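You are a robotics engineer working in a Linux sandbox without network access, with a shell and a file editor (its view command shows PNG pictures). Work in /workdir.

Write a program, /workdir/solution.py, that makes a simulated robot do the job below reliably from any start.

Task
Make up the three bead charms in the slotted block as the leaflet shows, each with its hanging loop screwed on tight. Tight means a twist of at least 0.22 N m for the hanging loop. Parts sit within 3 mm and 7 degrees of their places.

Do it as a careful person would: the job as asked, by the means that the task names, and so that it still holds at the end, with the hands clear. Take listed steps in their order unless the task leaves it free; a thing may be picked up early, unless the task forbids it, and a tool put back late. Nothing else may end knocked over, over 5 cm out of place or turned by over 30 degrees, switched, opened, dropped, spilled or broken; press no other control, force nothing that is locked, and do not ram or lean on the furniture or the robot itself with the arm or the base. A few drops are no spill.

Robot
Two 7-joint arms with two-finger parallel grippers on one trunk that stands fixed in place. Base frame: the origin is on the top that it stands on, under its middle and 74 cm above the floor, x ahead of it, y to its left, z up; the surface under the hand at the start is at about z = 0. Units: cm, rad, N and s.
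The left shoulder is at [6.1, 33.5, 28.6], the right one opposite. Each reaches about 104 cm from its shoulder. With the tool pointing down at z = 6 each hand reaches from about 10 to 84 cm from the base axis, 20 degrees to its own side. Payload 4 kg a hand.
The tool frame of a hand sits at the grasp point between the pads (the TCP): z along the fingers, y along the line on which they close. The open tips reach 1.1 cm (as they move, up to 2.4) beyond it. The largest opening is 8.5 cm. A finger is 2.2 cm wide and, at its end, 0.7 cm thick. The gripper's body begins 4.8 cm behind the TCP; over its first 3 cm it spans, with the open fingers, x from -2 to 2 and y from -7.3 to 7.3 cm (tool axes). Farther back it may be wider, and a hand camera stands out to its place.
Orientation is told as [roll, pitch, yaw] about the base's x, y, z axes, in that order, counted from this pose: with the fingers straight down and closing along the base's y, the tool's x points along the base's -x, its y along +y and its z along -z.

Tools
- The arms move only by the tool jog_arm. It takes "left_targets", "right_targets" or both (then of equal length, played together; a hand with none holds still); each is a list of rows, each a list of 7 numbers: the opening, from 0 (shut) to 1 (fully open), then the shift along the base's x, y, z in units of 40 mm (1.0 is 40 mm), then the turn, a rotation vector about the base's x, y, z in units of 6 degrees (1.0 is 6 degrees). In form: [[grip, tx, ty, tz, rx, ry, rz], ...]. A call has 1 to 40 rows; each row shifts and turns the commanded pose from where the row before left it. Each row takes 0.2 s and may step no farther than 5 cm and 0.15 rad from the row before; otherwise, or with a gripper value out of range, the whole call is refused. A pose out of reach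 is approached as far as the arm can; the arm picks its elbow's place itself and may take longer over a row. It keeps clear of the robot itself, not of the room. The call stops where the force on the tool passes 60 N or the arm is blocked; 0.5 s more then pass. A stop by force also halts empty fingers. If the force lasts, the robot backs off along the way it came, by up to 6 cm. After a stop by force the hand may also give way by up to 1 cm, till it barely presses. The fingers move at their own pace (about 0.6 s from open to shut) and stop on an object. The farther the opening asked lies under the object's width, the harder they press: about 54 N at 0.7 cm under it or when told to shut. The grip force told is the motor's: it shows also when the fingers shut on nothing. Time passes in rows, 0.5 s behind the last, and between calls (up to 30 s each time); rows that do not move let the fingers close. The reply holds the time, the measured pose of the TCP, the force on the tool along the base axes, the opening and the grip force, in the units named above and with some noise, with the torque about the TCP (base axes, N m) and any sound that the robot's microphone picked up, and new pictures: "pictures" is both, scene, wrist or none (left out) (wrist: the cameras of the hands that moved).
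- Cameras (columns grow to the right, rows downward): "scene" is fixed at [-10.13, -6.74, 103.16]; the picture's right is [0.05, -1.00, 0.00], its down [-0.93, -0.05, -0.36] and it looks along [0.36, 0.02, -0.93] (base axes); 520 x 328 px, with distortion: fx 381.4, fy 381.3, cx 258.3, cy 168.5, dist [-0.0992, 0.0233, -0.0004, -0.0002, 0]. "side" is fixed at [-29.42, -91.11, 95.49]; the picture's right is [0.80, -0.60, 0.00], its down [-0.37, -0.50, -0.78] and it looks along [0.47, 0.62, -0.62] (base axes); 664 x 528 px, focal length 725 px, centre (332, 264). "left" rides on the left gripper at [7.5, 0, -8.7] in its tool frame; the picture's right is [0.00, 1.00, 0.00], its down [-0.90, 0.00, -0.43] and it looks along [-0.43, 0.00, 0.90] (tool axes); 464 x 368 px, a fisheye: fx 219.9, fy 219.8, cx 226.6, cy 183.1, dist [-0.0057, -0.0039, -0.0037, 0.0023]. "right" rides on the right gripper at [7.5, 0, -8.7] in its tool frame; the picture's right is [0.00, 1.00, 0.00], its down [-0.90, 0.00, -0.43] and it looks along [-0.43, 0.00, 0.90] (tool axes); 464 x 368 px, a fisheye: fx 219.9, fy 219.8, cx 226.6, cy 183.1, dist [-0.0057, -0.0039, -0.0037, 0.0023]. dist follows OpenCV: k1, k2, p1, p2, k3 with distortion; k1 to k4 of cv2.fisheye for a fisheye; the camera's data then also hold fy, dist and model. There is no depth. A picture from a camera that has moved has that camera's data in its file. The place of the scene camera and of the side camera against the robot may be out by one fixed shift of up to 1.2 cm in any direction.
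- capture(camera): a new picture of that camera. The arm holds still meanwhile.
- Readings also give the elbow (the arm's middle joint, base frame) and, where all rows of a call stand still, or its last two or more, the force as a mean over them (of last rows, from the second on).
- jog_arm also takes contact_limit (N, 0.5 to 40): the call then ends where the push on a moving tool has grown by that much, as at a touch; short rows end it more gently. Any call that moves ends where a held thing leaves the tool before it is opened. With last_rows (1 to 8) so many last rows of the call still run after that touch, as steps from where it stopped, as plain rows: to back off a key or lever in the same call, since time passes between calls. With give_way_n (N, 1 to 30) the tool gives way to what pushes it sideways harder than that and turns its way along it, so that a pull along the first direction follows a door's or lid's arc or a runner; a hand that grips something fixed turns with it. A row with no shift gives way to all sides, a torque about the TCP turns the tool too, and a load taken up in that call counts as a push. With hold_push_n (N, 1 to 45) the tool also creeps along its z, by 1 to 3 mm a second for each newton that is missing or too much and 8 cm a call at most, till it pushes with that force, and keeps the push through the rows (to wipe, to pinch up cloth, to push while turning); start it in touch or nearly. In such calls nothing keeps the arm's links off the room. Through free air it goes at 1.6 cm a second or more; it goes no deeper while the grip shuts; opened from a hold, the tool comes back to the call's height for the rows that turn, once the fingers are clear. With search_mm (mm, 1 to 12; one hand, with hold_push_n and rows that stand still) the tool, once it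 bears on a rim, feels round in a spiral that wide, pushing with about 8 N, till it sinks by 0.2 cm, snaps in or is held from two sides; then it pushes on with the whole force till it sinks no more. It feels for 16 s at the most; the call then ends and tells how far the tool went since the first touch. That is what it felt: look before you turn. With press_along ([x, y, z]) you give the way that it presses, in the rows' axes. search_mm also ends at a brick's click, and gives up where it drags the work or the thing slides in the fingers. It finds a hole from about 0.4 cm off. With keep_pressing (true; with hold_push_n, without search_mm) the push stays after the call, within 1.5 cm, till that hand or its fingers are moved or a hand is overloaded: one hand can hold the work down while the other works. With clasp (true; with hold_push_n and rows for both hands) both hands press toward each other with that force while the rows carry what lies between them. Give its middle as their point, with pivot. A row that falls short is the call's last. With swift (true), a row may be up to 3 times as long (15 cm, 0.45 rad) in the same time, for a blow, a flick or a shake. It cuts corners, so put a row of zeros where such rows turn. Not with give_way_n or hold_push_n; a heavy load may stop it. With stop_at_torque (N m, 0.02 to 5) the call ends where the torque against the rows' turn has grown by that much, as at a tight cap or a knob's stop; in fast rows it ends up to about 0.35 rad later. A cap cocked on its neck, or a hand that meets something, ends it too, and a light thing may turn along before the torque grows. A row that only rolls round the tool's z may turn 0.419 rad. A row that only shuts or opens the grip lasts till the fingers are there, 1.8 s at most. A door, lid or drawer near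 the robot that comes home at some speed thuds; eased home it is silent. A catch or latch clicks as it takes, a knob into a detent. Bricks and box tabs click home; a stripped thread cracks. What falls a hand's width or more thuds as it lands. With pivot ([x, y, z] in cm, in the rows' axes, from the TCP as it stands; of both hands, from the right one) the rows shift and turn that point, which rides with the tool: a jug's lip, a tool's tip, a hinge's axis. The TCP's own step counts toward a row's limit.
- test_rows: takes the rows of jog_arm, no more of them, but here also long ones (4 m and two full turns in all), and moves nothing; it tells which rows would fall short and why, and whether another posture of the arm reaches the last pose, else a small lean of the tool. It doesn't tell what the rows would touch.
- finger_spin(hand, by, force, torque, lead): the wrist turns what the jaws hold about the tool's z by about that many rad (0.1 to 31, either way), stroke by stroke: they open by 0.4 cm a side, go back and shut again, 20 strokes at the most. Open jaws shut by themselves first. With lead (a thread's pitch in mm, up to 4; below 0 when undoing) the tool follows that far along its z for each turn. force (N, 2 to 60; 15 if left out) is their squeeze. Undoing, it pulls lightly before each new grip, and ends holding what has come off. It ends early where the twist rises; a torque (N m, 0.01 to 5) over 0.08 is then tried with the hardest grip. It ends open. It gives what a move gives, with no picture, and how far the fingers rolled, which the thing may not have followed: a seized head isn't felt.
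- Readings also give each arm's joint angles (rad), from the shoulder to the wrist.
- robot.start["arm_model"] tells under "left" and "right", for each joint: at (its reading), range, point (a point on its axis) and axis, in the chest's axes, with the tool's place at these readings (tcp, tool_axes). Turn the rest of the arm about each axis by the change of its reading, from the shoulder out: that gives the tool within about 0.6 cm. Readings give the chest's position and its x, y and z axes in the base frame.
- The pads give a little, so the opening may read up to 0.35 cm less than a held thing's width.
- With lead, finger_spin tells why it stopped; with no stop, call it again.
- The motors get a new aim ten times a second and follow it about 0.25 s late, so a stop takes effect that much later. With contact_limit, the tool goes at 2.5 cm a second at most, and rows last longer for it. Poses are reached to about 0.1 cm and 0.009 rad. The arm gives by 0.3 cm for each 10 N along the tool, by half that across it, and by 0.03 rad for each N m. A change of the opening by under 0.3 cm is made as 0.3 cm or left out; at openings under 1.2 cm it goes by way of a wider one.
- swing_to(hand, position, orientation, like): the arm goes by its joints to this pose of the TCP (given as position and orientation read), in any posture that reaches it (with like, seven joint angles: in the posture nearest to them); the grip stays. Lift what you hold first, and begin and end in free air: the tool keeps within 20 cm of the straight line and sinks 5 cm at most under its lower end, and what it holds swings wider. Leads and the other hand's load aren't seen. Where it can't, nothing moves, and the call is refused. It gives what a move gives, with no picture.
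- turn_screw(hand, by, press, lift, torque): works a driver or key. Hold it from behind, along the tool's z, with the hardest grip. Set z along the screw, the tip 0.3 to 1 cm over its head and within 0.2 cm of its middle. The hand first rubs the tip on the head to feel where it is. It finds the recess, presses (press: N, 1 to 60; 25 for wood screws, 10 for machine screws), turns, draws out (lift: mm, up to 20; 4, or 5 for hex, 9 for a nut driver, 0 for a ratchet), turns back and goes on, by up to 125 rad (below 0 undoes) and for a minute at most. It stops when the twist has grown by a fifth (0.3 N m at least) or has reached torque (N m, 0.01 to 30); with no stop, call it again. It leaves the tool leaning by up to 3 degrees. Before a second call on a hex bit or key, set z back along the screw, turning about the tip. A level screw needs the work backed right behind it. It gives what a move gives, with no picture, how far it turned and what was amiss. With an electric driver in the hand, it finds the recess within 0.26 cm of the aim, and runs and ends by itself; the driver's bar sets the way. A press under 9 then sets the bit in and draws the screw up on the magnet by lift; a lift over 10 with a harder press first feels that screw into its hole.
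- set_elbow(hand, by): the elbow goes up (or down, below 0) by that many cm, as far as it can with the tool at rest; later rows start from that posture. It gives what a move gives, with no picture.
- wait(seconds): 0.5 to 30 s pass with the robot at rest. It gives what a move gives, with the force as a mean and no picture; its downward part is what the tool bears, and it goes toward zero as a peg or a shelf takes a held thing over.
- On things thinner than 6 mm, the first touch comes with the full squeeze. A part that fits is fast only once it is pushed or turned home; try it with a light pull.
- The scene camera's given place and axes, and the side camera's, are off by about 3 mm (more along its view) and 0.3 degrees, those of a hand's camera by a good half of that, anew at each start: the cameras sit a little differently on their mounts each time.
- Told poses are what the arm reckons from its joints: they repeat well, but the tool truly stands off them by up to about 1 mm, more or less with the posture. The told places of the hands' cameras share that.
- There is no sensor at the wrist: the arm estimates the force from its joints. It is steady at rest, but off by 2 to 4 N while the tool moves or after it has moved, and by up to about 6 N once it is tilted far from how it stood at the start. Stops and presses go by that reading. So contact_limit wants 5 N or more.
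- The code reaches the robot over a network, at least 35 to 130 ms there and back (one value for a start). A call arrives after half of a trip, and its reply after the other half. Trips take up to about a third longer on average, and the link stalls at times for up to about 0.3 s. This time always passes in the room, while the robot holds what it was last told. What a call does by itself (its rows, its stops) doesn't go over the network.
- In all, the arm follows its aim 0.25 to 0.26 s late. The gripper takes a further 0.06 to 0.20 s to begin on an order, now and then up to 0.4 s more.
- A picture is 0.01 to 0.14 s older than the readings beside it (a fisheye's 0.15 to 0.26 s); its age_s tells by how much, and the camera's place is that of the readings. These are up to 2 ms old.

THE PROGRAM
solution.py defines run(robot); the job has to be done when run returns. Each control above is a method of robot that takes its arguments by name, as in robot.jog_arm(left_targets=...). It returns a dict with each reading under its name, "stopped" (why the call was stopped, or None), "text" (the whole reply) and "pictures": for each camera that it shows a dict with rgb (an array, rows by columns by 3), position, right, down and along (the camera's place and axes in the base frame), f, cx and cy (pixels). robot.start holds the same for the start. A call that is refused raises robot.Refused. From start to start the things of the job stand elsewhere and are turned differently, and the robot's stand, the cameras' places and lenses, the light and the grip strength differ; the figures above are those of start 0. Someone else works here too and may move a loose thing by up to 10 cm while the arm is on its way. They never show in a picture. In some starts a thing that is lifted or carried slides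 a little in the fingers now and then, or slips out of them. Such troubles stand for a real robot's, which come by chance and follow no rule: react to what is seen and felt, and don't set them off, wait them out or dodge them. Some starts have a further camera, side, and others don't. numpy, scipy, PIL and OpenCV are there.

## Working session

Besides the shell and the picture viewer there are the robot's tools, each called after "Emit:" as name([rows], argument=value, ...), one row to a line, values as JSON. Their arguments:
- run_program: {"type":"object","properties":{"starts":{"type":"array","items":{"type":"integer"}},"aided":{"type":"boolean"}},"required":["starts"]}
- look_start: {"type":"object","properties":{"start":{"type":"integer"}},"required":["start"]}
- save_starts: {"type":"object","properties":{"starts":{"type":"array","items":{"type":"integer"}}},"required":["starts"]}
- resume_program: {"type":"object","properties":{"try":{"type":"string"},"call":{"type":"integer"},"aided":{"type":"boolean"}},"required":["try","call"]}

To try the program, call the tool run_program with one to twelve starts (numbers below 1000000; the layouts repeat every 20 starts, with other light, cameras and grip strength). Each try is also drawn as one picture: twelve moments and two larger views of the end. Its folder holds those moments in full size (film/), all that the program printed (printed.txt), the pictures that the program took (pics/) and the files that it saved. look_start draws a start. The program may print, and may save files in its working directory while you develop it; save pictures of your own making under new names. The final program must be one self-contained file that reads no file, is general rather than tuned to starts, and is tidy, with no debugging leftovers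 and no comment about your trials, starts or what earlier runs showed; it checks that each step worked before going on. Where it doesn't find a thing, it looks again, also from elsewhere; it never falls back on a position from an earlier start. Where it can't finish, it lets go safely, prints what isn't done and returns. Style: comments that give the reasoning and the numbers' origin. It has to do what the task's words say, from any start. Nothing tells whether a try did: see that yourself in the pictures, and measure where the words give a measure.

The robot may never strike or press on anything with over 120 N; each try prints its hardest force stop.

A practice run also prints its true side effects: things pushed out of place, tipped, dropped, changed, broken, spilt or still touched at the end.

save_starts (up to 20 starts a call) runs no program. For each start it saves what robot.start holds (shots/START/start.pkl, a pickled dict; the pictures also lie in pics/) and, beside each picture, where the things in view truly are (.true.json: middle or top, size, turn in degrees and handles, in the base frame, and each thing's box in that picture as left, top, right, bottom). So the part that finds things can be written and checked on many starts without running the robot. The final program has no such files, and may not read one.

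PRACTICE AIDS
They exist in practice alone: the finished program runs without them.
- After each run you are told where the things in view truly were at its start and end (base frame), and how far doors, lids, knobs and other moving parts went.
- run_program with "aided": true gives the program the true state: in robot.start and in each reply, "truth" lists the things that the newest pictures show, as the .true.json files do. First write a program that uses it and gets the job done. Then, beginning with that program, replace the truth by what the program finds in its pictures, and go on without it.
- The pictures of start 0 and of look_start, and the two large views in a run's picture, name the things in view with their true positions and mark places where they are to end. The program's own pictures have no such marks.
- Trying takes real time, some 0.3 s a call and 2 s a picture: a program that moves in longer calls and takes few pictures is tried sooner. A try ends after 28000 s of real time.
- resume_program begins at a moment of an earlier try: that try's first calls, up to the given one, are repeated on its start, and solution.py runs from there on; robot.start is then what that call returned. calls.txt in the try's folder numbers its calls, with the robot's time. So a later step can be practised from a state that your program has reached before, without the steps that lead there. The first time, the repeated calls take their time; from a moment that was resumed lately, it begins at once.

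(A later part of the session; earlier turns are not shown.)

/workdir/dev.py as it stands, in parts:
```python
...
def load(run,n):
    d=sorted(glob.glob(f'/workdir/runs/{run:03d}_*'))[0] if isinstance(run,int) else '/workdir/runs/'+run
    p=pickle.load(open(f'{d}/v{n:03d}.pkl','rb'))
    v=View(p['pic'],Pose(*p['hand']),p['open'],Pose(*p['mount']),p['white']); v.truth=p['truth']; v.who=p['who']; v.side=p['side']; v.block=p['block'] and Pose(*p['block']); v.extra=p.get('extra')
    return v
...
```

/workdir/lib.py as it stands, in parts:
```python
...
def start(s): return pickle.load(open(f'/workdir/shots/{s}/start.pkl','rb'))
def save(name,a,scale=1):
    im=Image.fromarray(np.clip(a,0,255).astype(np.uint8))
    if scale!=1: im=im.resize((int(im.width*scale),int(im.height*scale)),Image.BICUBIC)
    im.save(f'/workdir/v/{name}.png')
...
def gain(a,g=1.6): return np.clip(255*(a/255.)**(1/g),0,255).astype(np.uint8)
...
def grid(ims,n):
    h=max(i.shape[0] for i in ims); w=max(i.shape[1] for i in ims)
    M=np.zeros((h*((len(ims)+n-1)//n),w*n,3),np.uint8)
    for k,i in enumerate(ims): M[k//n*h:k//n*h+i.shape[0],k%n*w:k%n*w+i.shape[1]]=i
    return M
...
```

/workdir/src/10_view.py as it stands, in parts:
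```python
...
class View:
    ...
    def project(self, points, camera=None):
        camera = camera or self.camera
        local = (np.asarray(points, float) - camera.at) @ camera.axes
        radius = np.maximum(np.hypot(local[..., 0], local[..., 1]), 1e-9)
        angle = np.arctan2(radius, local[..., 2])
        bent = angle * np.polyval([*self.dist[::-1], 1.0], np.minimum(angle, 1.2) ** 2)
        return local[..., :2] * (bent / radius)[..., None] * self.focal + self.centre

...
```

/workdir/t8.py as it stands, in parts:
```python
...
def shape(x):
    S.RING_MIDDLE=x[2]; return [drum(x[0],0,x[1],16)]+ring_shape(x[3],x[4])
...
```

```bash
cd /workdir && ls -t v | head -80 | tr '\n' ' '; echo; cat runs/024_start2/log.txt | cut -c1-220 | head -150
```

```text
b.png a.png m.png brass.png fing.png blk.png c5.png c3.png leaf.png scenes1.png scenes0.png s0_right.png s0_left.png s0_side.png s0_scene.png 
[5s v-1] swing r [ 35.12 -32.97  27.  ] [180.   0.   0.] [  0.   1.   0. 113.   0.  66.  -0.]
[14s v-1]    -> 0.06 [-17.   1. -17. 113.   0.  66.   0.]
[17s v-1] swing l [35.06 33.1  27.04] [180.   0.   0.] [ -0.   0.   0. 113.   0.  66.   0.]
[27s v-1]    -> 0.05 [-29.   1. -28. 113.   1.  66.   0.]
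[28s v-1] swing l [33. 10. 27.] [180.   0.   0.] [ 40.   9.   0. 104.   0.  67. -40.]
[31s v-1]    -> 0.06 [ 36.   9.  -4. 104.   1.  67. -41.]
[33s v0] look l ['_run_code', 'find_block'] [33. 10. 27.] [-180.    0.    0.] [ 37   9  -4 104   1  67 -41]
[35s v0] swing l [33.37  3.4  17.5 ] [135. -12.   0.] [47. 29.  0. 94.  0. 68. -2.]
[38s v0]    -> 0.08 [46. 30. -2. 94.  1. 68. -2.]
[39s v1] look l ['find_block', 'calibrate'] [33.3  3.4 15.7] [135. -12.  -0.] [45 31 -2 96  1 65 -3]
[44s v2] look l ['find_block', 'calibrate'] [39.1  1.7  7.9] [15. -0.  0.] [ 23  41 -31 102  28  46  97]
[49s v3] look l ['find_block', 'calibrate'] [33.3  3.4  7.9] [135.  -0.   0.] [ 49  32   3 113  -3  36   1]
[54s v4] look l ['find_block', 'calibrate'] [34.9 -2.5  8. ] [-105.    0.    0.] [ 74  40  35 103 -30  47 -98]
[56s v4] swing l [30. 46. 22.] [180.   0.   0.] [-28.   2.   0. 122.   0.  56.  28.]
[63s v4]    -> 0.06 [-16.   2.  13. 123.  -0.  56.  29.]
[65s v4] swing r [33.37 -1.49 17.5 ] [-133.  -12.    0.] [49. 31.  0. 91.  0. 70. -2.]
[68s v4]    -> 0.06 [48. 31. -1. 91.  0. 70. -2.]
[70s v5] look r ['find_block', 'calibrate'] [33.4 -1.5 15.7] [-133.  -12.    0.] [48 32 -1 93  0 67 -2]
[75s v6] look r ['find_block', 'calibrate'] [34.9  4.4  8. ] [107.   0.  -0.] [  71   40   28  100  -24   47 -104]
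[80s v7] look r ['find_block', 'calibrate'] [33.4 -1.4  7.9] [-133.   -0.   -0.] [ 45  33  -5 110   4  37  -6]
[85s v8] look r ['find_block', 'calibrate'] [39.2  0.3  8. ] [-13.  -0.   0.] [ 21  44 -38  99  34  49  92]
[87s v8] swing r [ 30. -46.  22.] [180.   0.   0.] [-28.   2.   0. 122.   0.  56.  28.]
[91s v8]    -> 0.02 [-26.   2.   2. 123.   0.  56.  29.]
[93s v8] swing l [30.48 28.94 21.97] [165.   0.   0.] [  9.  -2.   0. 126.   0.  56.   6.]
[95s v8]    -> 0.07 [  3.  -1.  -6. 126.  -0.  56.   6.]
[97s v9] look l ['view_down', 'view_from'] [30.6 28.9 16.2] [165.   0.   0.] [  4   5  -6 133   1  42   5]
[99s v9] swing l [40.25 19.28 16.22] [ 0. 45.  0.] [ 14.  49.   0.  75.   0. 100. 150.]
[107s v9]    -> 0.04 [  8.  50. -11.  75.  -5.  98. 162.]
[110s v10] look l ['stand_bar', 'pick_bar'] [40.3 19.2  7.2] [ 0. 45. -0.] [  6  59 -14  77  -1  89 162]
[110s v10] bar <[34.19 19.26  2.2 ] z[1.0, 0.003, 0.0] h0.2> 0.97
[120s v11] look l ['stand_bar', 'pick_bar'] [40.3 19.3  3.3] [ 1. 45.  0.] [  6  62 -14  77   0  85 162]
[123s v11] swing l [36.56  7.55 20.  ] [  1. -45.  -0.] [ 72.  16.   0. 135.   0.  12. 108.]
[131s v11]    -> 0.06 [117.  23.  60. 136.  63.  22.  58.]
[138s v12] look l ['attempt', 'stand_bar'] [36.5  7.5  9.9] [  0. -45.   0.] [ 81  36  13 140 106  37   4]
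[138s v12]    HELD bar true-pred [-0.03 -0.01 -0.06] tool [ 0.06 -0.01  0.02] tilt 0 yaw -90.00 open 0.35
[145s v12] sunk [-0.01  0.05  0.15]
[148s v13] look l ['attempt', 'stand_bar'] [33.6  7.6  9.7] [  1. -45.  -0.] [ 86  36  11 141 100  38   3]
[150s v13] swing l [30.48 28.94 17.5 ] [165.   0.   0.] [  9.   3.   0. 131.   0.  45.   6.]
[154s v13]    -> 0.05 [ 15.   3.   6. 131.  -0.  45.   6.]
[156s v14] look l ['view_down', 'view_from'] [30.4 29.  16.2] [165.   0.   0.] [ 14   5   6 133  -1  42   8]
[157s v14] swing l [40.24 25.13 16.17] [ 0. 45. -0.] [  8.  48.   0.  78.   0.  98. 150.]
[166s v14]    -> 0.04 [ -3.  50. -20.  78.   4.  98. 162.]
[168s v15] look l ['stand_bar', 'pick_bar'] [40.2 25.2  7.3] [ 1. 45.  0.] [ -3  58 -20  80   6  88 162]
[168s v15] bar <[34.17 25.12  2.2 ] z[1.0, 0.004, 0.0] h0.2> 0.97
[178s v16] look l ['stand_bar', 'pick_bar'] [40.3 25.2  3.2] [ 1. 45.  0.] [ -2  63 -18  79   7  85 163]
[181s v16] swing l [36.66  1.06 20.  ] [  1. -45.  -1.] [ 75.  21.   0. 124.   0.  20. 105.]
[189s v16]    -> 0.05 [110.  26.  48. 125.  52.  28.  66.]
[195s v17] look l ['attempt', 'stand_bar'] [36.6  1.1  9.8] [  1. -45.  -1.] [ 99  41  35 129  86  21  22]
[195s v17]    HELD bar true-pred [ 0.02  0.06 -0.04] tool [0.01 0.06 0.04] tilt 0 yaw -90.00 open 0.35
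[202s v17] sunk [-0.04 -0.08  0.09]
[205s v18] look l ['attempt', 'stand_bar'] [33.8  1.1  9.7] [  1. -45.  -1.] [103  40  33 131  82  23  21]
[206s v18] swing l [30.48 28.94 17.5 ] [165.   0.   0.] [  9.   3.   0. 131.   0.  45.   6.]
[211s v18]    -> 0.04 [ 17.   3.   8. 132.  -1.  45.   7.]
[213s v19] look l ['view_down', 'view_from'] [30.5 28.9 16.2] [165.  -0.   0.] [ 16   5   8 133  -1  42   7]
[215s v19] swing l [37.74  4.46 17.5 ] [91. 45.  0.] [ 12.  24.   0. 127.   0.  16.  77.]
[221s v19]    -> 0.06 [-22.  33. -47. 126. -53.  24. 121.]
[225s v20] look l ['stand_bar', 'pick_bar'] [37.8  4.6  6.6] [91. 45.  0.] [-27  62 -57 129 -57  -4 140]
[225s v20] bar <[37.69 -1.2   2.2 ] z[-0.003, 1.0, 0.0] h-269.8> -0.92
[226s v20] swing l [30.48 28.94 17.5 ] [165.   0.   0.] [  9.   3.   0. 131.   0.  45.   6.]
[233s v20]    -> 0.01 [  4.   4.  -5. 131.   0.  45.   5.]
[235s v21] look l ['view_down', 'view_from'] [30.5 29.  16.1] [165.   0.   0.] [  4   5  -5 133   1  42   5]
[236s v21] swing l [40.22 30.99 16.14] [ 0. 45. -0.] [  2.  48.   0.  79.   0.  98. 150.]
[245s v21]    -> 0.04 [ -9.  49. -19.  79.   7.  98. 168.]
[247s v22] look l ['stand_bar', 'pick_bar'] [40.2 31.   7.2] [ 0. 45.  1.] [-11  59 -26  81  14  89 162]
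[247s v22] bar <[34.14 30.98  2.2 ] z[1.0, 0.004, 0.0] h0.2> 0.96
[254s v23] look l ['stand_bar', 'pick_bar'] [40.2 31.   3.3] [ 0. 45. -0.] [-12  63 -25  81  15  86 163]
[257s v23] swing l [36.63 -5.48 20.  ] [  0. -45.  -0.] [ 77.  27.   0. 113.   0.  27. 103.]
[264s v23]    -> 0.07 [107.  32.  42. 114.  42.  33.  74.]
[269s v24] look l ['attempt', 'stand_bar'] [36.6 -5.4  9.8] [  0. -45.  -0.] [107  48  44 118  49  18  57]
[269s v24]    HELD bar true-pred [ 0.05  0.02 -0.03] tool [-0.01  0.02  0.05] tilt 0 yaw -90.00 open 0.35
[276s v24]    ! l [36.59 -5.55  7.01] [  0. -45.  -0.] [105  51  41 118  56  16  47] [ 1.5 -3.2 -0.4] the left forearm leant on something, up to 15 N
[277s v24] sunk [0.03 0.03 0.09]
[280s v25] look l ['attempt', 'stand_bar'] [33.8 -5.5  9.7] [  1. -45.  -0.] [107  45  38 119  53  23  49]
[282s v25] swing l [30. 46. 22.] [180.   0.   0.] [-28.   2.   0. 122.   0.  56.  28.]
[288s v25]    -> 0.05 [-18.   1.  11. 123.  -0.  56.  29.]
[290s v25] swing r [ 28.59 -26.    22.  ] [-165.    0.    0.] [ 17.  -3.   0. 127.   0.  56.  -2.]
[293s v25]    -> 0.08 [ 13.  -3.  -4. 127.  -0.  56.  -2.]
[295s v26] look r ['view_down', 'view_from'] [ 28.7 -26.   15.2] [-165.   -0.   -0.] [ 12   5  -4 135   0  40  -1]
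[296s v26] swing r [ 34.82 -32.33  15.25] [180.   0.   0.] [  1.  11.   0. 128.   0.  41.  -1.]
[298s v26]    -> 0.07 [  3.  11.   3. 128.  -1.  41.   0.]
[300s v27] look r ['view_down', 'view_from'] [ 34.8 -32.3   7.8] [-180.    0.    0.] [  1  22   0 134   0  24  -1]
[300s v27] hole dark 2.37 [ 42.21 -32.21   1.9 ] 0.60 [-0.03 -0.08  0.5 ]
[300s v27] grasp [180.   0.   0.] [20, 18, 15, 14, 14, 17, 19, 13, 1, 0, 6, 11, 13, 13, 12, 14, 17, 22, 26]
[302s v27] swing r [ 42.21 -32.21   7.76] [180.   0.   0.] [  1.  28.   0. 121.   0.  31.  -1.]
[304s v27]    -> 0.02 [  1.  28.   0. 120.  -0.  31.  -1.]
[305s v28] look r ['thread_bead', 'pick_bead'] [ 42.2 -32.2   6.1] [-180.    0.    0.] [  1  31   0 121   0  28  -1]
[305s v28] top [ 42.21 -32.21   1.86] 0.70 [ 0.02 -0.    0.  ]
[305s v28]    TRUE dark err [ 0.01 -0.01 -0.04] 0
[315s v29] look r ['thread_bead', 'pick_bead'] [ 42.2 -32.2   3.1] [180.   0.   0.] [  1  35   1 122  -1  23  -1]
[315s v29] jaws 1.57
[318s v29] swing r [37.73  7.49 17.5 ] [-135.    0.    0.] [52. 34.  0. 84.  0. 62. -7.]
[321s v29]    -> 0.08 [51. 34. -1. 84.  1. 62. -8.]
[323s v30] look r ['attempt', 'thread_bead'] [37.7  7.5 16.4] [-135.    0.    0.] [51 35 -1 85  1 60 -8]
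[323s v30] held hole [ 0.01 -0.02  0.  ] 0.76 1.57
[323s v30] tip [-0.02  0.02 11.  ] 0.88
[323s v30]    HELD dark true-pred [-0.04  0.06 -0.06] tool [ 0.01 -0.07  0.06] tilt 0 yaw -55.00 open 1.57
[334s v30]    ! r [37.8   7.56  7.04] [-135.    0.    0.] [51 43 -1 90  1 47 -8] [ 0.3 -0.7  1.9] stopped in row 1 (right hand): CONTACT
[334s v30] down 0.38
[337s v30] swing r [ 29.72 -24.62  17.5 ] [-165.    0.    0.] [ 19.   4.   0. 131.   0.  45.  -4.]
[340s v30]    -> 0.05 [ 23.   3.   4. 131.  -0.  45.  -4.]
[343s v31] look r ['view_down', 'view_from'] [ 29.7 -24.6   7.8] [-165.   -0.    0.] [ 19  20   0 140   0  21  -4]
[343s v31] hole dark 2.48 [ 36.72 -22.6    1.9 ] 0.58 [-0.03  0.03  0.5 ]
[343s v31] grasp [-165.    0.    0.] [17, 16, 12, 15, 16, 9, 4, 3, 1, 0, 1, 7, 10, 11, 9, 14, 18, 13, 11]
[344s v31] swing r [ 36.72 -22.6    7.75] [-165.    0.    0.] [ 19.  25.   0. 127.   0.  27.  -4.]
[346s v31]    -> 0.03 [ 19.  25.   0. 127.   0.  28.  -3.]
[347s v32] look r ['thread_bead', 'pick_bead'] [ 36.7 -22.6   6. ] [-165.    0.   -0.] [ 18  28   0 129   0  23  -3]
[347s v32] top [ 36.72 -22.6    1.87] 0.73 [0.01 0.02 0.  ]
[347s v32]    TRUE dark err [ 0.02  0.   -0.03] 0
[357s v33] look r ['thread_bead', 'pick_bead'] [ 36.8 -22.6   3.2] [-165.   -0.   -0.] [ 17  33  -1 129   0  18  -3]
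[357s v33] jaws 1.57
[360s v33] swing r [37.78  1.02 17.5 ] [-135.    0.   -0.] [47. 29.  0. 94.  0. 57. -2.]
[362s v33]    -> 0.06 [47. 29.  1. 94. -1. 57. -1.]
[364s v34] look r ['attempt', 'thread_bead'] [37.8  1.  16.5] [-135.    0.   -1.] [47 29  0 96 -1 55 -1]
[364s v34] held hole [-0.   -0.03  0.  ] 0.73 1.57
[364s v34] tip [ 0.03 -0.02 11.  ] 0.85
[364s v34]    HELD dark true-pred [-0.05 -0.01  0.03] tool [-0.04 -0.03 -0.03] tilt 1 yaw -170.00 open 1.57
[375s v34] down 0.24
[378s v34] swing r [ 27.69 -21.18  17.5 ] [135.   0.   0.] [ 29.   3.   0. 132.   0.  45. -74.]
[383s v34]    -> 0.08 [ 32.   3.   4. 132.  -0.  45. -73.]
[385s v35] look r ['view_down', 'view_from'] [ 27.6 -21.2   7.7] [135.   0.   0.] [ 28  19   0 141   1  20 -74]
[385s v35] hole dark 2.64 [ 32.97 -26.31   1.9 ] 0.66 [-0.03 -0.05  0.5 ]
[385s v35] grasp [-165.    0.    0.] [11, 10, 8, 7, 6, 5, 4, 2, 1, 0, 1, 2, 4, 5, 6, 7, 8, 10, 11]
[387s v35] swing r [ 32.97 -26.31   7.69] [-165.    0.    0.] [ 14.  22.   0. 135.   0.  23.   1.]
[391s v35]    -> 0.03 [ 13.  22.  -1. 135.   1.  23.  -0.]
[393s v36] look r ['thread_bead', 'pick_bead'] [ 33.  -26.3   6. ] [-165.   -0.    0.] [ 13  25  -1 136   1  19   0]
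[393s v36] top [ 32.96 -26.29   1.93] 0.71 [-0.03  0.03  0.  ]
[393s v36]    TRUE dark err [0.06 0.01 0.03] 0
[403s v37] look r ['thread_bead', 'pick_bead'] [ 32.8 -26.2   3.1] [-165.    0.   -0.] [ 13  30  -1 138   2  11   0]
[403s v37] jaws 1.59
[406s v37] swing r [37.66 -5.59 17.5 ] [-135.    0.   -0.] [ 41.  23.   0. 104.   0.  53.   4.]
[408s v37]    -> 0.08 [ 41.  23.   1. 104.  -0.  53.   5.]
[410s v38] look r ['attempt', 'thread_bead'] [37.6 -5.6 16.4] [-135.    1.    0.] [ 41  24   1 105   0  51   5]
[410s v38] held hole [-0.06 -0.06 -0.  ] 0.67 1.59
[410s v38] tip [ 0.04  0.02 11.  ] 0.85
[410s v38]    HELD dark true-pred [-0.08  0.04  0.02] tool [-0.02 -0.08 -0.02] tilt 2 yaw 46.00 open 1.59
[420s v38] down 0.30
[424s v38] swing r [ 29.27 -24.82  17.5 ] [-105.    0.    0.] [ 19.   3.   0. 132.   0.  45.  56.]
[428s v38]    -> 0.07 [ 17.   3.  -2. 132.  -0.  45.  56.]
[430s v39] look r ['view_down', 'view_from'] [ 29.3 -24.7   7.7] [-105.    0.    0.] [ 18  19  -1 141   2  20  54]
[430s v39] hole pink 2.49 [ 31.13 -17.9    3.  ] 0.44 [-0.11 -0.14  1.6 ]
[430s v39] grasp [-150.    0.    0.] [11, 10, 8, 7, 6, 5, 32, 48, 27, 0, 1, 2, 4, 5, 6, 7, 8, 10, 39]
[431s v39] swing r [ 31.13 -17.9    7.72] [-150.    0.    0.] [ 31.  23.   0. 133.   0.  24.  -1.]
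[435s v39]    -> 0.03 [ 30.  23.  -0. 133.   0.  24.  -1.]
[437s v40] look r ['thread_bead', 'pick_bead'] [ 31.1 -17.9   7.3] [-150.    0.   -0.] [ 30  24   0 133   0  23  -1]
[437s v40] top [ 31.12 -17.87   2.75] 0.71 [0.09 0.13 0.  ]
[437s v40]    TRUE pink err [-0.08 -0.07 -0.25] 0
[445s v41] look r ['thread_bead', 'pick_bead'] [ 31.1 -17.9   3.3] [-150.    0.    0.] [ 32  31   1 135   0  14  -1]
[445s v41] jaws 2.65
[448s v41] swing r [37.74  7.52 17.5 ] [-135.    0.    0.] [52. 34.  0. 84.  0. 62. -7.]
[451s v41]    -> 0.08 [51. 34. -2. 84.  2. 62. -8.]
```

```bash
cd /workdir && cat > t12.py <<'E'
import json,glob,numpy as np,lib,cv2
ims=[]
for s in range(20):
    t=json.load(open(f'shots/{s}/pics/000_scene.true.json'))['things']
    if s==0: print(t[0]); print(sorted(set(x['name'] for x in t)))
    def c(n): return np.array([x.get('centre',x.get('middle')) for x in t if n in x['name']])
    b=c('bar'); be=np.vstack([c(n) for n in ('confetti','dark','spacer') if len(c(n))]); lo=c('loop')
    print(s,'bars',b[:,:2].round(0).tolist() if len(b) else None,'loops',lo[:,:2].round(0).tolist() if len(lo) else None,'beads',len(be),be[:,:2].min(0),be[:,:2].max(0))
    p=lib.start(s)['pictures']['scene']
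    ims.append(lib.gain(p['rgb'][20:230,100:470]))
lib.save('a',lib.grid(ims,4))
E
python3 t12.py
```

```text
{'name': 'charm bar', 'centre': [32.0, 32.3, 2.2], 'size': [2.2, 1.0, 11.0], 'yaw': -89.0, 'tilt': 90, 'foot_top_z': [1.7, 2.7], 'box': [127, 139, 137, 174]}
['charm bar', 'confetti bead', 'dark wooden bead', 'hanging loop', 'spacer disc']
0 bars [[32.0, 32.0], [32.0, 26.0], [32.0, 21.0]] loops [[23.0, 32.0]] beads 12 [ 21.2 -32.2] [ 32.2 -17.8]
1 bars [[35.0, 21.0], [35.0, 16.0], [36.0, 10.0]] loops [[26.0, 21.0]] beads 12 [ 26.2 -42.2] [ 37.2 -27.8]
2 bars [[40.0, 31.0], [40.0, 25.0], [40.0, 19.0]] loops [[31.0, 31.0]] beads 12 [ 31.2 -32.2] [ 42.2 -17.8]
3 bars [[39.0, 33.0], [39.0, 27.0], [39.0, 21.0]] loops [[31.0, 33.0]] beads 12 [ 30.9 -40.3] [ 42.2 -17.8]
4 bars [[30.0, 44.0], [30.0, 38.0], [30.0, 32.0]] loops [[21.0, 44.0]] beads 12 [ 21.2 -33.8] [32.2 -7.8]
5 bars [[33.0, 33.0], [32.0, 27.0], [31.0, 21.0]] loops [[24.0, 34.0]] beads 12 [ 21.  -43.9] [ 33.1 -16.7]
6 bars [[36.0, 24.0], [36.0, 18.0], [36.0, 12.0]] loops [[28.0, 24.0]] beads 12 [ 26.2 -42.2] [ 37.2 -27.8]
7 bars [[30.0, 32.0], [30.0, 26.0], [30.0, 20.0]] loops [[22.0, 32.0]] beads 12 [ 21.2 -32.2] [ 32.2 -17.8]
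8 bars [[30.0, 41.0], [30.0, 35.0], [30.0, 29.0]] loops [[21.0, 41.0]] beads 12 [ 20.2 -26.7] [34.  -6.6]
9 bars [[32.0, 38.0], [32.0, 33.0], [32.0, 27.0]] loops [[24.0, 39.0]] beads 12 [ 21.1 -35. ] [ 32.2 -12.8]
10 bars [[35.0, 22.0], [36.0, 16.0], [36.0, 10.0]] loops [[27.0, 22.0]] beads 12 [ 26.2 -42.2] [ 37.2 -27.8]
11 bars [[31.0, 34.0], [31.0, 28.0], [32.0, 22.0]] loops [[22.0, 33.0]] beads 12 [ 21.7 -32.7] [ 32.7 -18.2]
12 bars [[32.0, 32.0], [32.0, 26.0], [31.0, 21.0]] loops [[24.0, 33.0]] beads 12 [ 20.3 -41.5] [ 32.2 -17.8]
13 bars [[32.0, 36.0], [32.0, 30.0], [31.0, 24.0]] loops [[24.0, 37.0]] beads 12 [ 21.2 -27.2] [ 32.2 -12.8]
14 bars [[32.0, 22.0], [32.0, 16.0], [32.0, 10.0]] loops [[23.0, 21.0]] beads 12 [ 21.2 -55.7] [ 32.2 -27.8]
15 bars [[37.0, 35.0], [37.0, 29.0], [37.0, 23.0]] loops [[28.0, 34.0]] beads 12 [ 24. -43.] [ 37.2 -17.8]
16 bars [[30.0, 33.0], [31.0, 27.0], [31.0, 22.0]] loops [[21.0, 32.0]] beads 12 [ 21.2 -32.2] [ 32.2 -17.8]
17 bars [[31.0, 26.0], [31.0, 21.0], [30.0, 15.0]] loops [[22.0, 27.0]] beads 12 [ 21.2 -46.9] [ 32.2 -22.8]
18 bars [[31.0, 32.0], [31.0, 26.0], [30.0, 20.0]] loops [[23.0, 32.0]] beads 12 [ 21.2 -39.7] [ 32.2 -17.8]
19 bars [[37.0, 36.0], [37.0, 30.0], [38.0, 25.0]] loops [[28.0, 36.0]] beads 12 [ 25.7 -39.2] [ 38.6 -14.8]
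```

View /workdir/v/a.png

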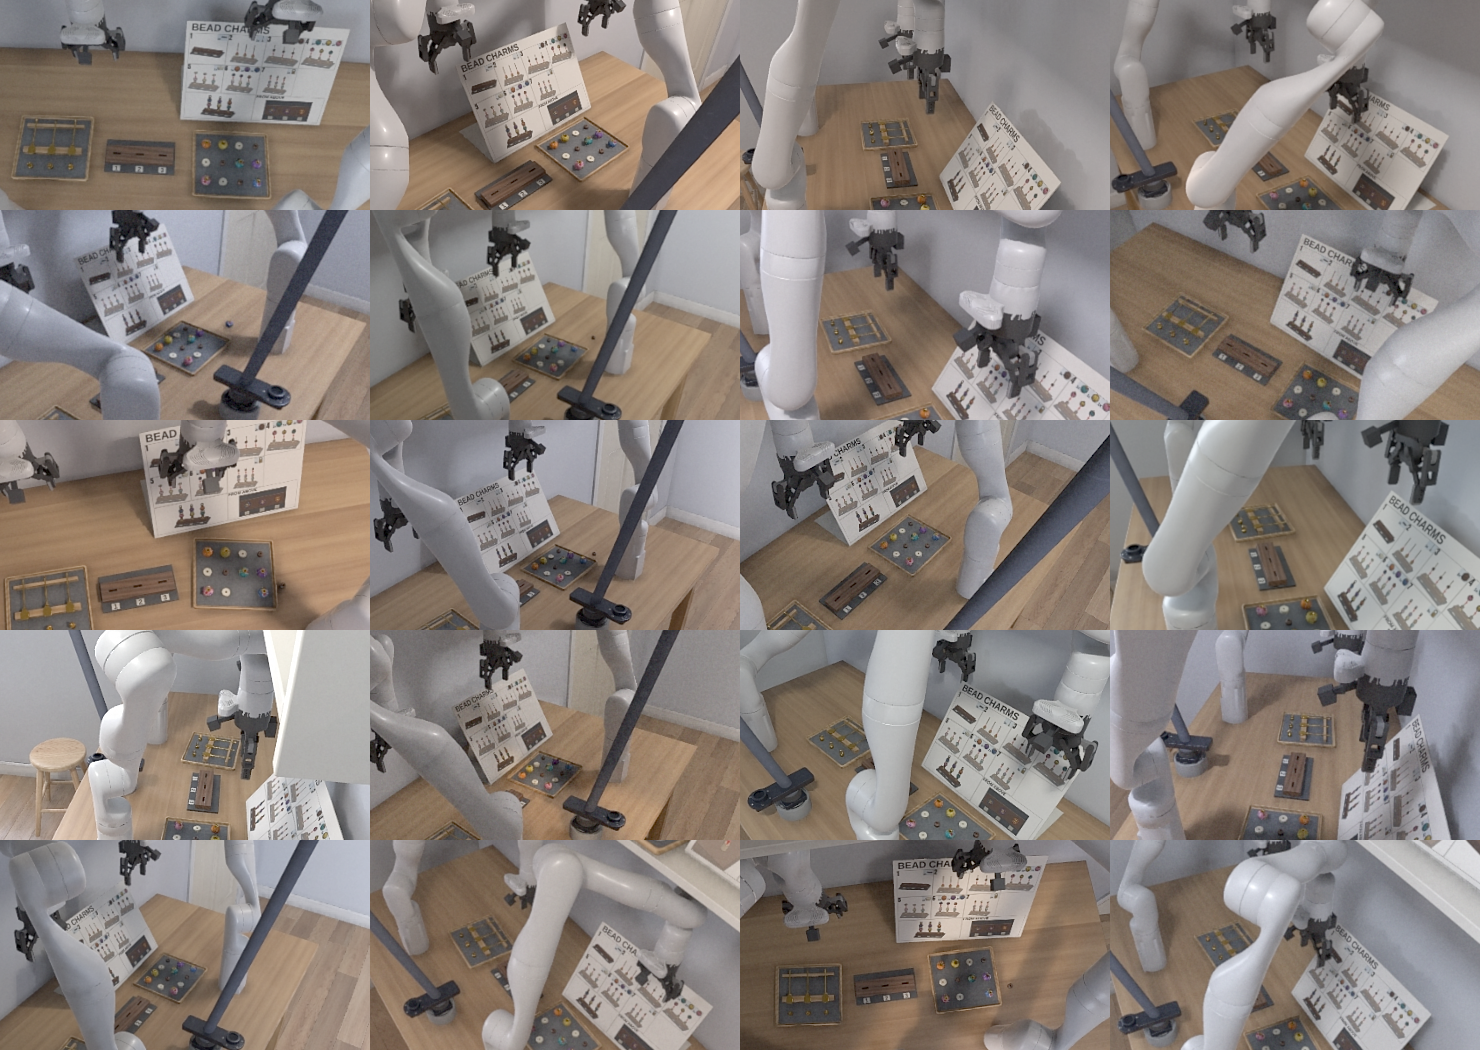

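```bash
cd /workdir && cat > t13.py <<'E'
import numpy as np,lib,cv2
ref=lib.start(8)['pictures']['scene']['rgb']
ref=lib.start(18)['pictures']['scene']['rgb']
S=3
def up(a): return cv2.resize(a,None,fx=S,fy=S,interpolation=cv2.INTER_CUBIC)
sift=cv2.SIFT_create(contrastThreshold=0.01)
r=up(ref); x0,x1,y0,y1=250*S,415*S,35*S,130*S
m=np.zeros(r.shape[:2],np.uint8); m[y0:y1,x0:x1]=255
k0,d0=sift.detectAndCompute(cv2.cvtColor(r,cv2.COLOR_RGB2GRAY),m)
ims=[]
for s in range(20):
    best=(0,None)
    for n,p in lib.start(s)['pictures'].items():
        if n not in('scene','side'): continue
        a=up(p['rgb']); k,d=sift.detectAndCompute(cv2.cvtColor(a,cv2.COLOR_RGB2GRAY),None)
        ms=[x for x,y in cv2.BFMatcher().knnMatch(d0,d,2) if x.distance<.85*y.distance]
        if len(ms)<6: continue
        H,inl=cv2.findHomography(np.float32([k[x.trainIdx].pt for x in ms]),np.float32([k0[x.queryIdx].pt for x in ms]),cv2.RANSAC,5)
        if H is not None and inl.sum()>best[0]: best=(inl.sum(),cv2.warpPerspective(a,H,r.shape[1::-1])[y0:y1,x0:x1])
    if best[0]>=10: ims.append(lib.gain(best[1],1.3)); print(s,best[0],end='; ')
lib.save('a',lib.grid(ims,3))
E
python3 t13.py
```

```text
0 155; 1 117; 2 15; 3 31; 4 46; 5 29; 7 87; 8 109; 9 33; 10 51; 11 33; 12 16; 13 79; 14 88; 15 49; 16 45; 17 81; 18 1076; 19 37; 
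```

View /workdir/v/a.png

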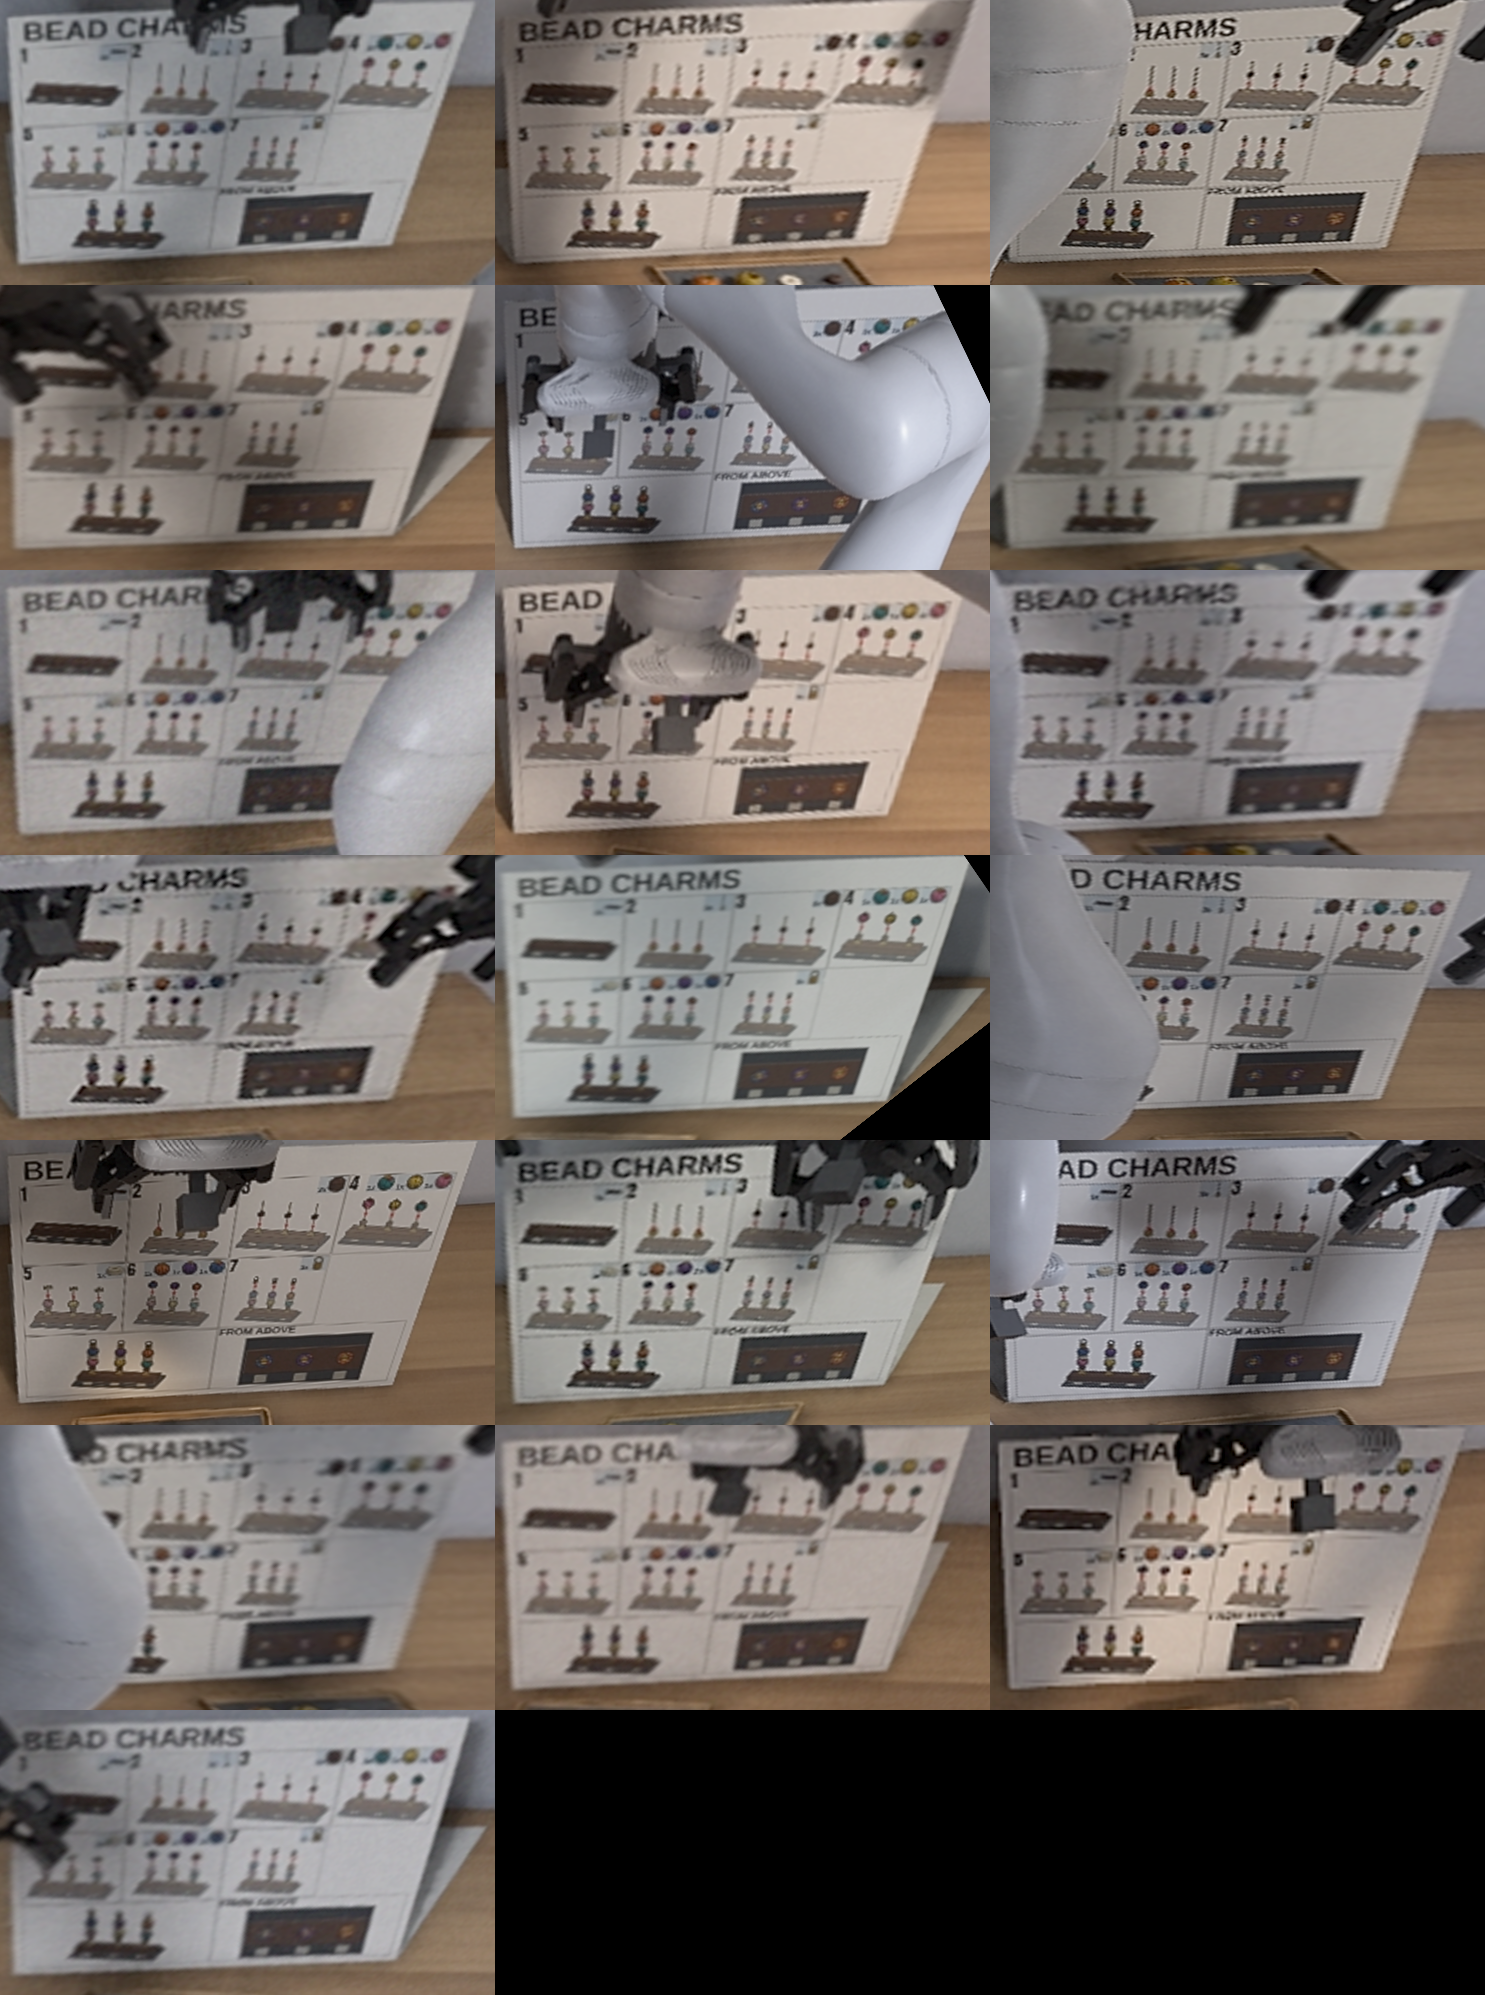

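```bash
cd /workdir && grep -H -i "leant\|brush\|touch" runs/0[12]*/log.txt | cut -c1-260 | head -20; for s in 0 2 3 5 6; do echo $s; grep "stand_bar'\] \[" runs/024_start$s/log.txt | grep attempt | cut -c1-140; done; cat kin.py; ls runs/024_start2 | grep -v pkl; python3 -c "
import lib
s=lib.start(0); print(s['arm_model']['left']); print({k:s['pictures']['scene'][k] for k in ('position',)})
for i in range(20): print(i,lib.start(i)['pictures']['scene']['position'], lib.start(i)['left_position'], lib.start(i)['right_position'],lib.start(i)['chest position'])"
```

```text
runs/024_start2/log.txt:[276s v24]    ! l [36.59 -5.55  7.01] [  0. -45.  -0.] [105  51  41 118  56  16  47] [ 1.5 -3.2 -0.4] the left forearm leant on something, up to 15 N
0
[129s v12] look l ['attempt', 'stand_bar'] [26.5  7.4  9.9] [  3. -45.  -0.] [109  36  21 141  78  34   9]
[139s v13] look l ['attempt', 'stand_bar'] [23.7  7.3  9.7] [  2. -45.   0.] [112  36  18 140  71  36  11]
[183s v17] look l ['attempt', 'stand_bar'] [26.6  1.   9.9] [ -0. -45.  -0.] [118  40  35 132  63  26  30]
[194s v18] look l ['attempt', 'stand_bar'] [23.8  1.2  9.6] [ -1. -45.   0.] [114  38  24 131  63  34  26]
[238s v22] look l ['attempt', 'stand_bar'] [26.5 -5.6 10. ] [ -0. -44.   1.] [112  42  30 119  50  34  46]
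[247s v23] look l ['attempt', 'stand_bar'] [23.7 -5.5  9.8] [  0. -45.  -0.] [109  41  19 118  55  41  37]
2
[138s v12] look l ['attempt', 'stand_bar'] [36.5  7.5  9.9] [  0. -45.   0.] [ 81  36  13 140 106  37   4]
[148s v13] look l ['attempt', 'stand_bar'] [33.6  7.6  9.7] [  1. -45.  -0.] [ 86  36  11 141 100  38   3]
[195s v17] look l ['attempt', 'stand_bar'] [36.6  1.1  9.8] [  1. -45.  -1.] [ 99  41  35 129  86  21  22]
[205s v18] look l ['attempt', 'stand_bar'] [33.8  1.1  9.7] [  1. -45.  -1.] [103  40  33 131  82  23  21]
[269s v24] look l ['attempt', 'stand_bar'] [36.6 -5.4  9.8] [  0. -45.  -0.] [107  48  44 118  49  18  57]
[280s v25] look l ['attempt', 'stand_bar'] [33.8 -5.5  9.7] [  1. -45.  -0.] [107  45  38 119  53  23  49]
3
[132s v12] look l ['attempt', 'stand_bar'] [36.6  7.4  9.8] [  0. -45.   0.] [ 77  35   9 140 104  38   7]
[141s v13] look l ['attempt', 'stand_bar'] [33.7  7.4  9.6] [  0. -45.  -0.] [ 82  35   6 141 100  41   4]
[206s v18] look l ['attempt', 'stand_bar'] [36.6 -5.5  9.9] [ -0. -45.   0.] [107  48  44 118  44  18  61]
[215s v19] look l ['attempt', 'stand_bar'] [33.8 -5.4  9.9] [  0. -45.  -1.] [107  45  37 119  56  23  47]
5
[129s v12] look l ['attempt', 'stand_bar'] [26.6  7.5  9.9] [  2. -45.  -0.] [109  36  21 142  80  33   8]
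[138s v13] look l ['attempt', 'stand_bar'] [23.7  7.4  9.7] [  2. -45.  -1.] [112  36  17 141  73  36   9]
[183s v17] look l ['attempt', 'stand_bar'] [26.6  1.   9.8] [  0. -45.   0.] [116  40  34 131  62  27  32]
[193s v18] look l ['attempt', 'stand_bar'] [23.8  1.1  9.6] [ -1. -45.   1.] [113  38  22 131  63  36  26]
[249s v22] look l ['attempt', 'stand_bar'] [26.8 -5.6  9.8] [ -0. -45.   1.] [112  43  29 119  52  34  43]
[259s v23] look l ['attempt', 'stand_bar'] [23.8 -5.6  9.5] [ -0. -45.   1.] [109  41  19 118  55  41  37]
6
[129s v12] look l ['attempt', 'stand_bar'] [31.6 -2.5  9.9] [  0. -45.  -1.] [110  43  37 125  61  23  39]
[139s v13] look l ['attempt', 'stand_bar'] [28.7 -2.4  9.7] [ -0. -45.  -0.] [109  41  29 125  64  30  34]
[182s v17] look l ['attempt', 'stand_bar'] [31.6 -9.   9.8] [  0. -45.   0.] [105  45  30 112  50  32  52]
[191s v18] look l ['attempt', 'stand_bar'] [28.8 -9.   9.7] [ -0. -45.   0.] [108  45  29 113  48  34  50]
[234s v22] look l ['attempt', 'stand_bar'] [ 31.4 -15.5   9.8] [ -0. -45.   0.] [105  50  31  99  37  37  65]
[244s v23] look l ['attempt', 'stand_bar'] [ 28.7 -15.5   9.7] [ -0. -45.   0.] [105  49  26  99  41  41  60]
import numpy as np
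from scipy.spatial.transform import Rotation as Rot
from lib import start
from base import deg
AM=start(0)['arm_model']; CH=np.array([0,0,28.57])
def fk(side,q):
    m=AM[side]; R=np.eye(3); t=np.zeros(3); pts=[]; axs=[]
    for a,p,qi,q0 in zip(m['axis'],m['point'],q,m['at']):
        a=np.array(a); a=a/np.linalg.norm(a); p=np.array(p)
        pts.append(R@p+t+CH); axs.append(R@a)
        Q=Rot.from_rotvec(a*(qi-q0)).as_matrix()
        t=R@(p-Q@p)+t; R=R@Q
    return R@np.array(m['tcp'])+t+CH, R@np.array(m['tool_axes']).T, np.array(pts), np.array(axs)
if __name__=='__main__':
    for s in ('left','right'):
        p,R,pts,axs=fk(s,np.zeros(7)); print(p.round(2),'\n',R.round(2),'\n',pts.round(2),'\n',axs.round(2))
    print(fk('right',[-1.234, 0.422, -1.796, 1.829, 0.421, 1.422, 2.494])[:2])
    for s in range(20):
        d=start(s); print(s,d['left_joint angles'],d['right_joint angles'])
calls.txt
film
film.png
log.txt
pics
printed.txt
solution.py
{'at': [0.1295, 0.4105, -0.5407, 1.57184, 0.22061, 1.22033, 2.43229], 'range': [[-3.05433, 3.05433], [-2.19911, 2.19911], [-3.05433, 3.05433], [0.03491, 2.53073], [-3.05433, 3.05433], [-2.04204, 2.04204], [-3.05433, 3.05433]], 'point': [[6.0, 33.0, -12.83], [6.07, 33.53, 0.0], [14.48, 33.08, 19.29], [22.43, 31.49, 38.71], [36.92, 18.24, 31.69], [44.45, 11.74, 28.06], [44.45, 11.72, 11.31]], 'axis': [[0.0, 0.0, -1.0], [0.1292, 0.9916, 0.0], [0.3957, -0.0516, 0.9169], [0.5788, 0.7892, -0.2054], [0.7126, -0.6119, -0.3431], [0.6515, 0.7586, 0.0001], [0.0003, -0.0001, -1.0]], 'slides': [False, False, False, False, False, False, False], 'tcp': [44.45, 11.72, -2.89], 'tool_axes': [[-1.0, 0.0003, -0.0003], [0.0003, 1.0, -0.0001], [0.0003, -0.0001, -1.0]]}
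{'position': array([-10.13,  -6.74, 103.16])}
0 [-10.13  -6.74 103.16] [44.46, 11.75, 25.68] [45.83, -29.25, 34.04] [0.0, 0.01, 28.57]
1 [-21.71  30.79  77.53] [53.96, -6.41, 30.58] [50.69, -56.94, 25.98] [0.0, -0.01, 28.57]
2 [  20.43 -112.58   78.62] [43.17, 15.89, 29.12] [42.0, -18.83, 34.06] [0.02, -0.01, 28.57]
3 [-18.59 -98.63  82.71] [44.1, 12.93, 33.3] [47.47, -26.53, 29.81] [-0.01, 0.01, 28.57]
4 [-25.78  65.53  67.92] [45.56, 29.66, 26.51] [44.61, -11.06, 27.42] [-0.01, -0.01, 28.57]
5 [-40.15  78.61  84.56] [43.13, 15.91, 27.34] [42.32, -17.97, 32.07] [0.01, -0.01, 28.56]
6 [  4.65 -88.03  69.96] [37.59, 0.56, 26.16] [40.69, -47.23, 27.5] [-0.01, -0.02, 28.59]
7 [-15.9  -35.34  84.26] [36.81, 7.85, 34.87] [47.98, -25.49, 26.01] [0.02, -0.02, 28.56]
8 [ -6.53  12.23 103.12] [45.17, 30.35, 28.23] [37.41, -3.89, 33.67] [0.0, 0.0, 28.59]
9 [-43.38  81.99  83.72] [46.05, 28.96, 26.4] [42.51, -17.62, 32.81] [0.0, -0.01, 28.58]
10 [-17.14  30.12  85.75] [37.47, -3.87, 34.65] [43.86, -50.08, 25.38] [0.0, -0.01, 28.58]
11 [ 10.74 -85.77  62.53] [42.68, 17.27, 27.82] [47.45, -26.48, 34.63] [-0.0, 0.0, 28.58]
12 [  29.37 -108.31   85.76] [43.74, 14.27, 30.14] [36.99, -27.32, 32.27] [0.02, 0.01, 28.59]
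13 [-35.85  84.59  87.21] [46.68, 27.81, 25.44] [43.38, -15.16, 34.06] [-0.01, 0.01, 28.58]
14 [-17.97 -67.52  77.47] [58.73, -5.92, 24.62] [39.11, -50.45, 29.72] [-0.0, 0.0, 28.59]
15 [ 37.54 -77.91  64.56] [43.54, 14.95, 25.27] [47.02, -27.26, 31.5] [0.0, -0.0, 28.57]
16 [-29.44  75.77  98.9 ] [42.58, 17.32, 33.93] [44.91, -30.59, 33.6] [-0.01, -0.0, 28.59]
17 [-17.35 -78.86 116.51] [37.61, 1.08, 24.9] [49.44, -42.89, 25.0] [-0.0, 0.01, 28.57]
18 [ 12.43  -0.7  104.4 ] [43.7, 14.35, 27.52] [47.99, -25.54, 32.76] [0.01, -0.0, 28.58]
19 [ -2.39 -81.75 105.43] [53.19, 29.39, 26.91] [43.94, -13.72, 29.71] [-0.0, -0.0, 28.57]
```

```bash
cd /workdir && cat > t14.py <<'E'
import numpy as np,lib,cv2,kin
np.set_printoptions(suppress=True,precision=2)
ims=[]
for s,n in ((0,'side'),(4,'scene'),(9,'scene'),(11,'scene'),(12,'scene'),(15,'scene')):
    p=lib.start(s)['pictures'][n]; a=lib.gain(p['rgb']).copy()
    for z in range(0,100,10):
        u=lib.project(p,[-1,-8,z]); cv2.circle(a,tuple(int(v) for v in u),2,(255,0,0),-1)
    ims.append(cv2.resize(a,None,fx=520/a.shape[1],fy=520/a.shape[1]))
lib.save('a',lib.grid(ims,3))
for q in ([105,51,41,118,56,16,47],[107,48,44,118,49,18,57],[112,42,30,119,50,34,46],[105,50,31,99,37,37,65],[118,40,35,132,63,26,30]):
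    print(kin.fk('left',np.radians(q))[2][[3,4,5]].round(1).tolist())
for s in ('left','right'):
    p,R,pts,axs=kin.fk(s,np.zeros(7)); print(p,'\n',R,'\n',pts,'\n',axs)
E
python3 t14.py
```

```text
[[-1.9, 1.0, 54.7], [9.0, -3.4, 37.4], [14.7, -5.5, 28.8]]
[[-2.6, 2.6, 56.4], [8.7, -2.8, 39.7], [14.7, -5.5, 31.3]]
[[-4.1, 6.4, 59.6], [1.9, -1.6, 41.3], [5.3, -5.7, 32.1]]
[[-1.8, 1.5, 55.4], [5.6, -9.8, 39.5], [9.6, -15.6, 31.6]]
[[-6.3, 8.6, 60.6], [0.6, 3.7, 41.5], [4.4, 1.3, 31.9]]
[  5.98  32.86 133.02] 
 [[-1. -0. -0.]
 [ 0. -1. -0.]
 [-0. -0.  1.]] 
 [[  6.    33.    15.74]
 [  6.    33.53  28.57]
 [  6.    34.17  49.61]
 [  6.    33.53  70.64]
 [  6.    32.9   91.49]
 [  5.99  32.88 102.07]
 [  5.98  32.86 118.82]] 
 [[ 0.  0. -1.]
 [ 0.  1.  0.]
 [-0. -0.  1.]
 [ 0.  1.  0.]
 [-0. -0.  1.]
 [ 0.  1.  0.]
 [-0. -0.  1.]]
[  6.   -32.86 133.03] 
 [[-1.  0. -0.]
 [-0. -1.  0.]
 [-0.  0.  1.]] 
 [[  6.   -33.    15.74]
 [  6.   -33.54  28.57]
 [  6.   -34.17  49.62]
 [  6.   -33.53  70.65]
 [  6.   -32.9   91.48]
 [  5.99 -32.88 102.08]
 [  6.   -32.86 118.83]] 
 [[ 0.  0.  1.]
 [-0.  1.  0.]
 [ 0.  0. -1.]
 [-0.  1. -0.]
 [ 0.  0. -1.]
 [-0.  1.  0.]
 [ 0. -0. -1.]]
```

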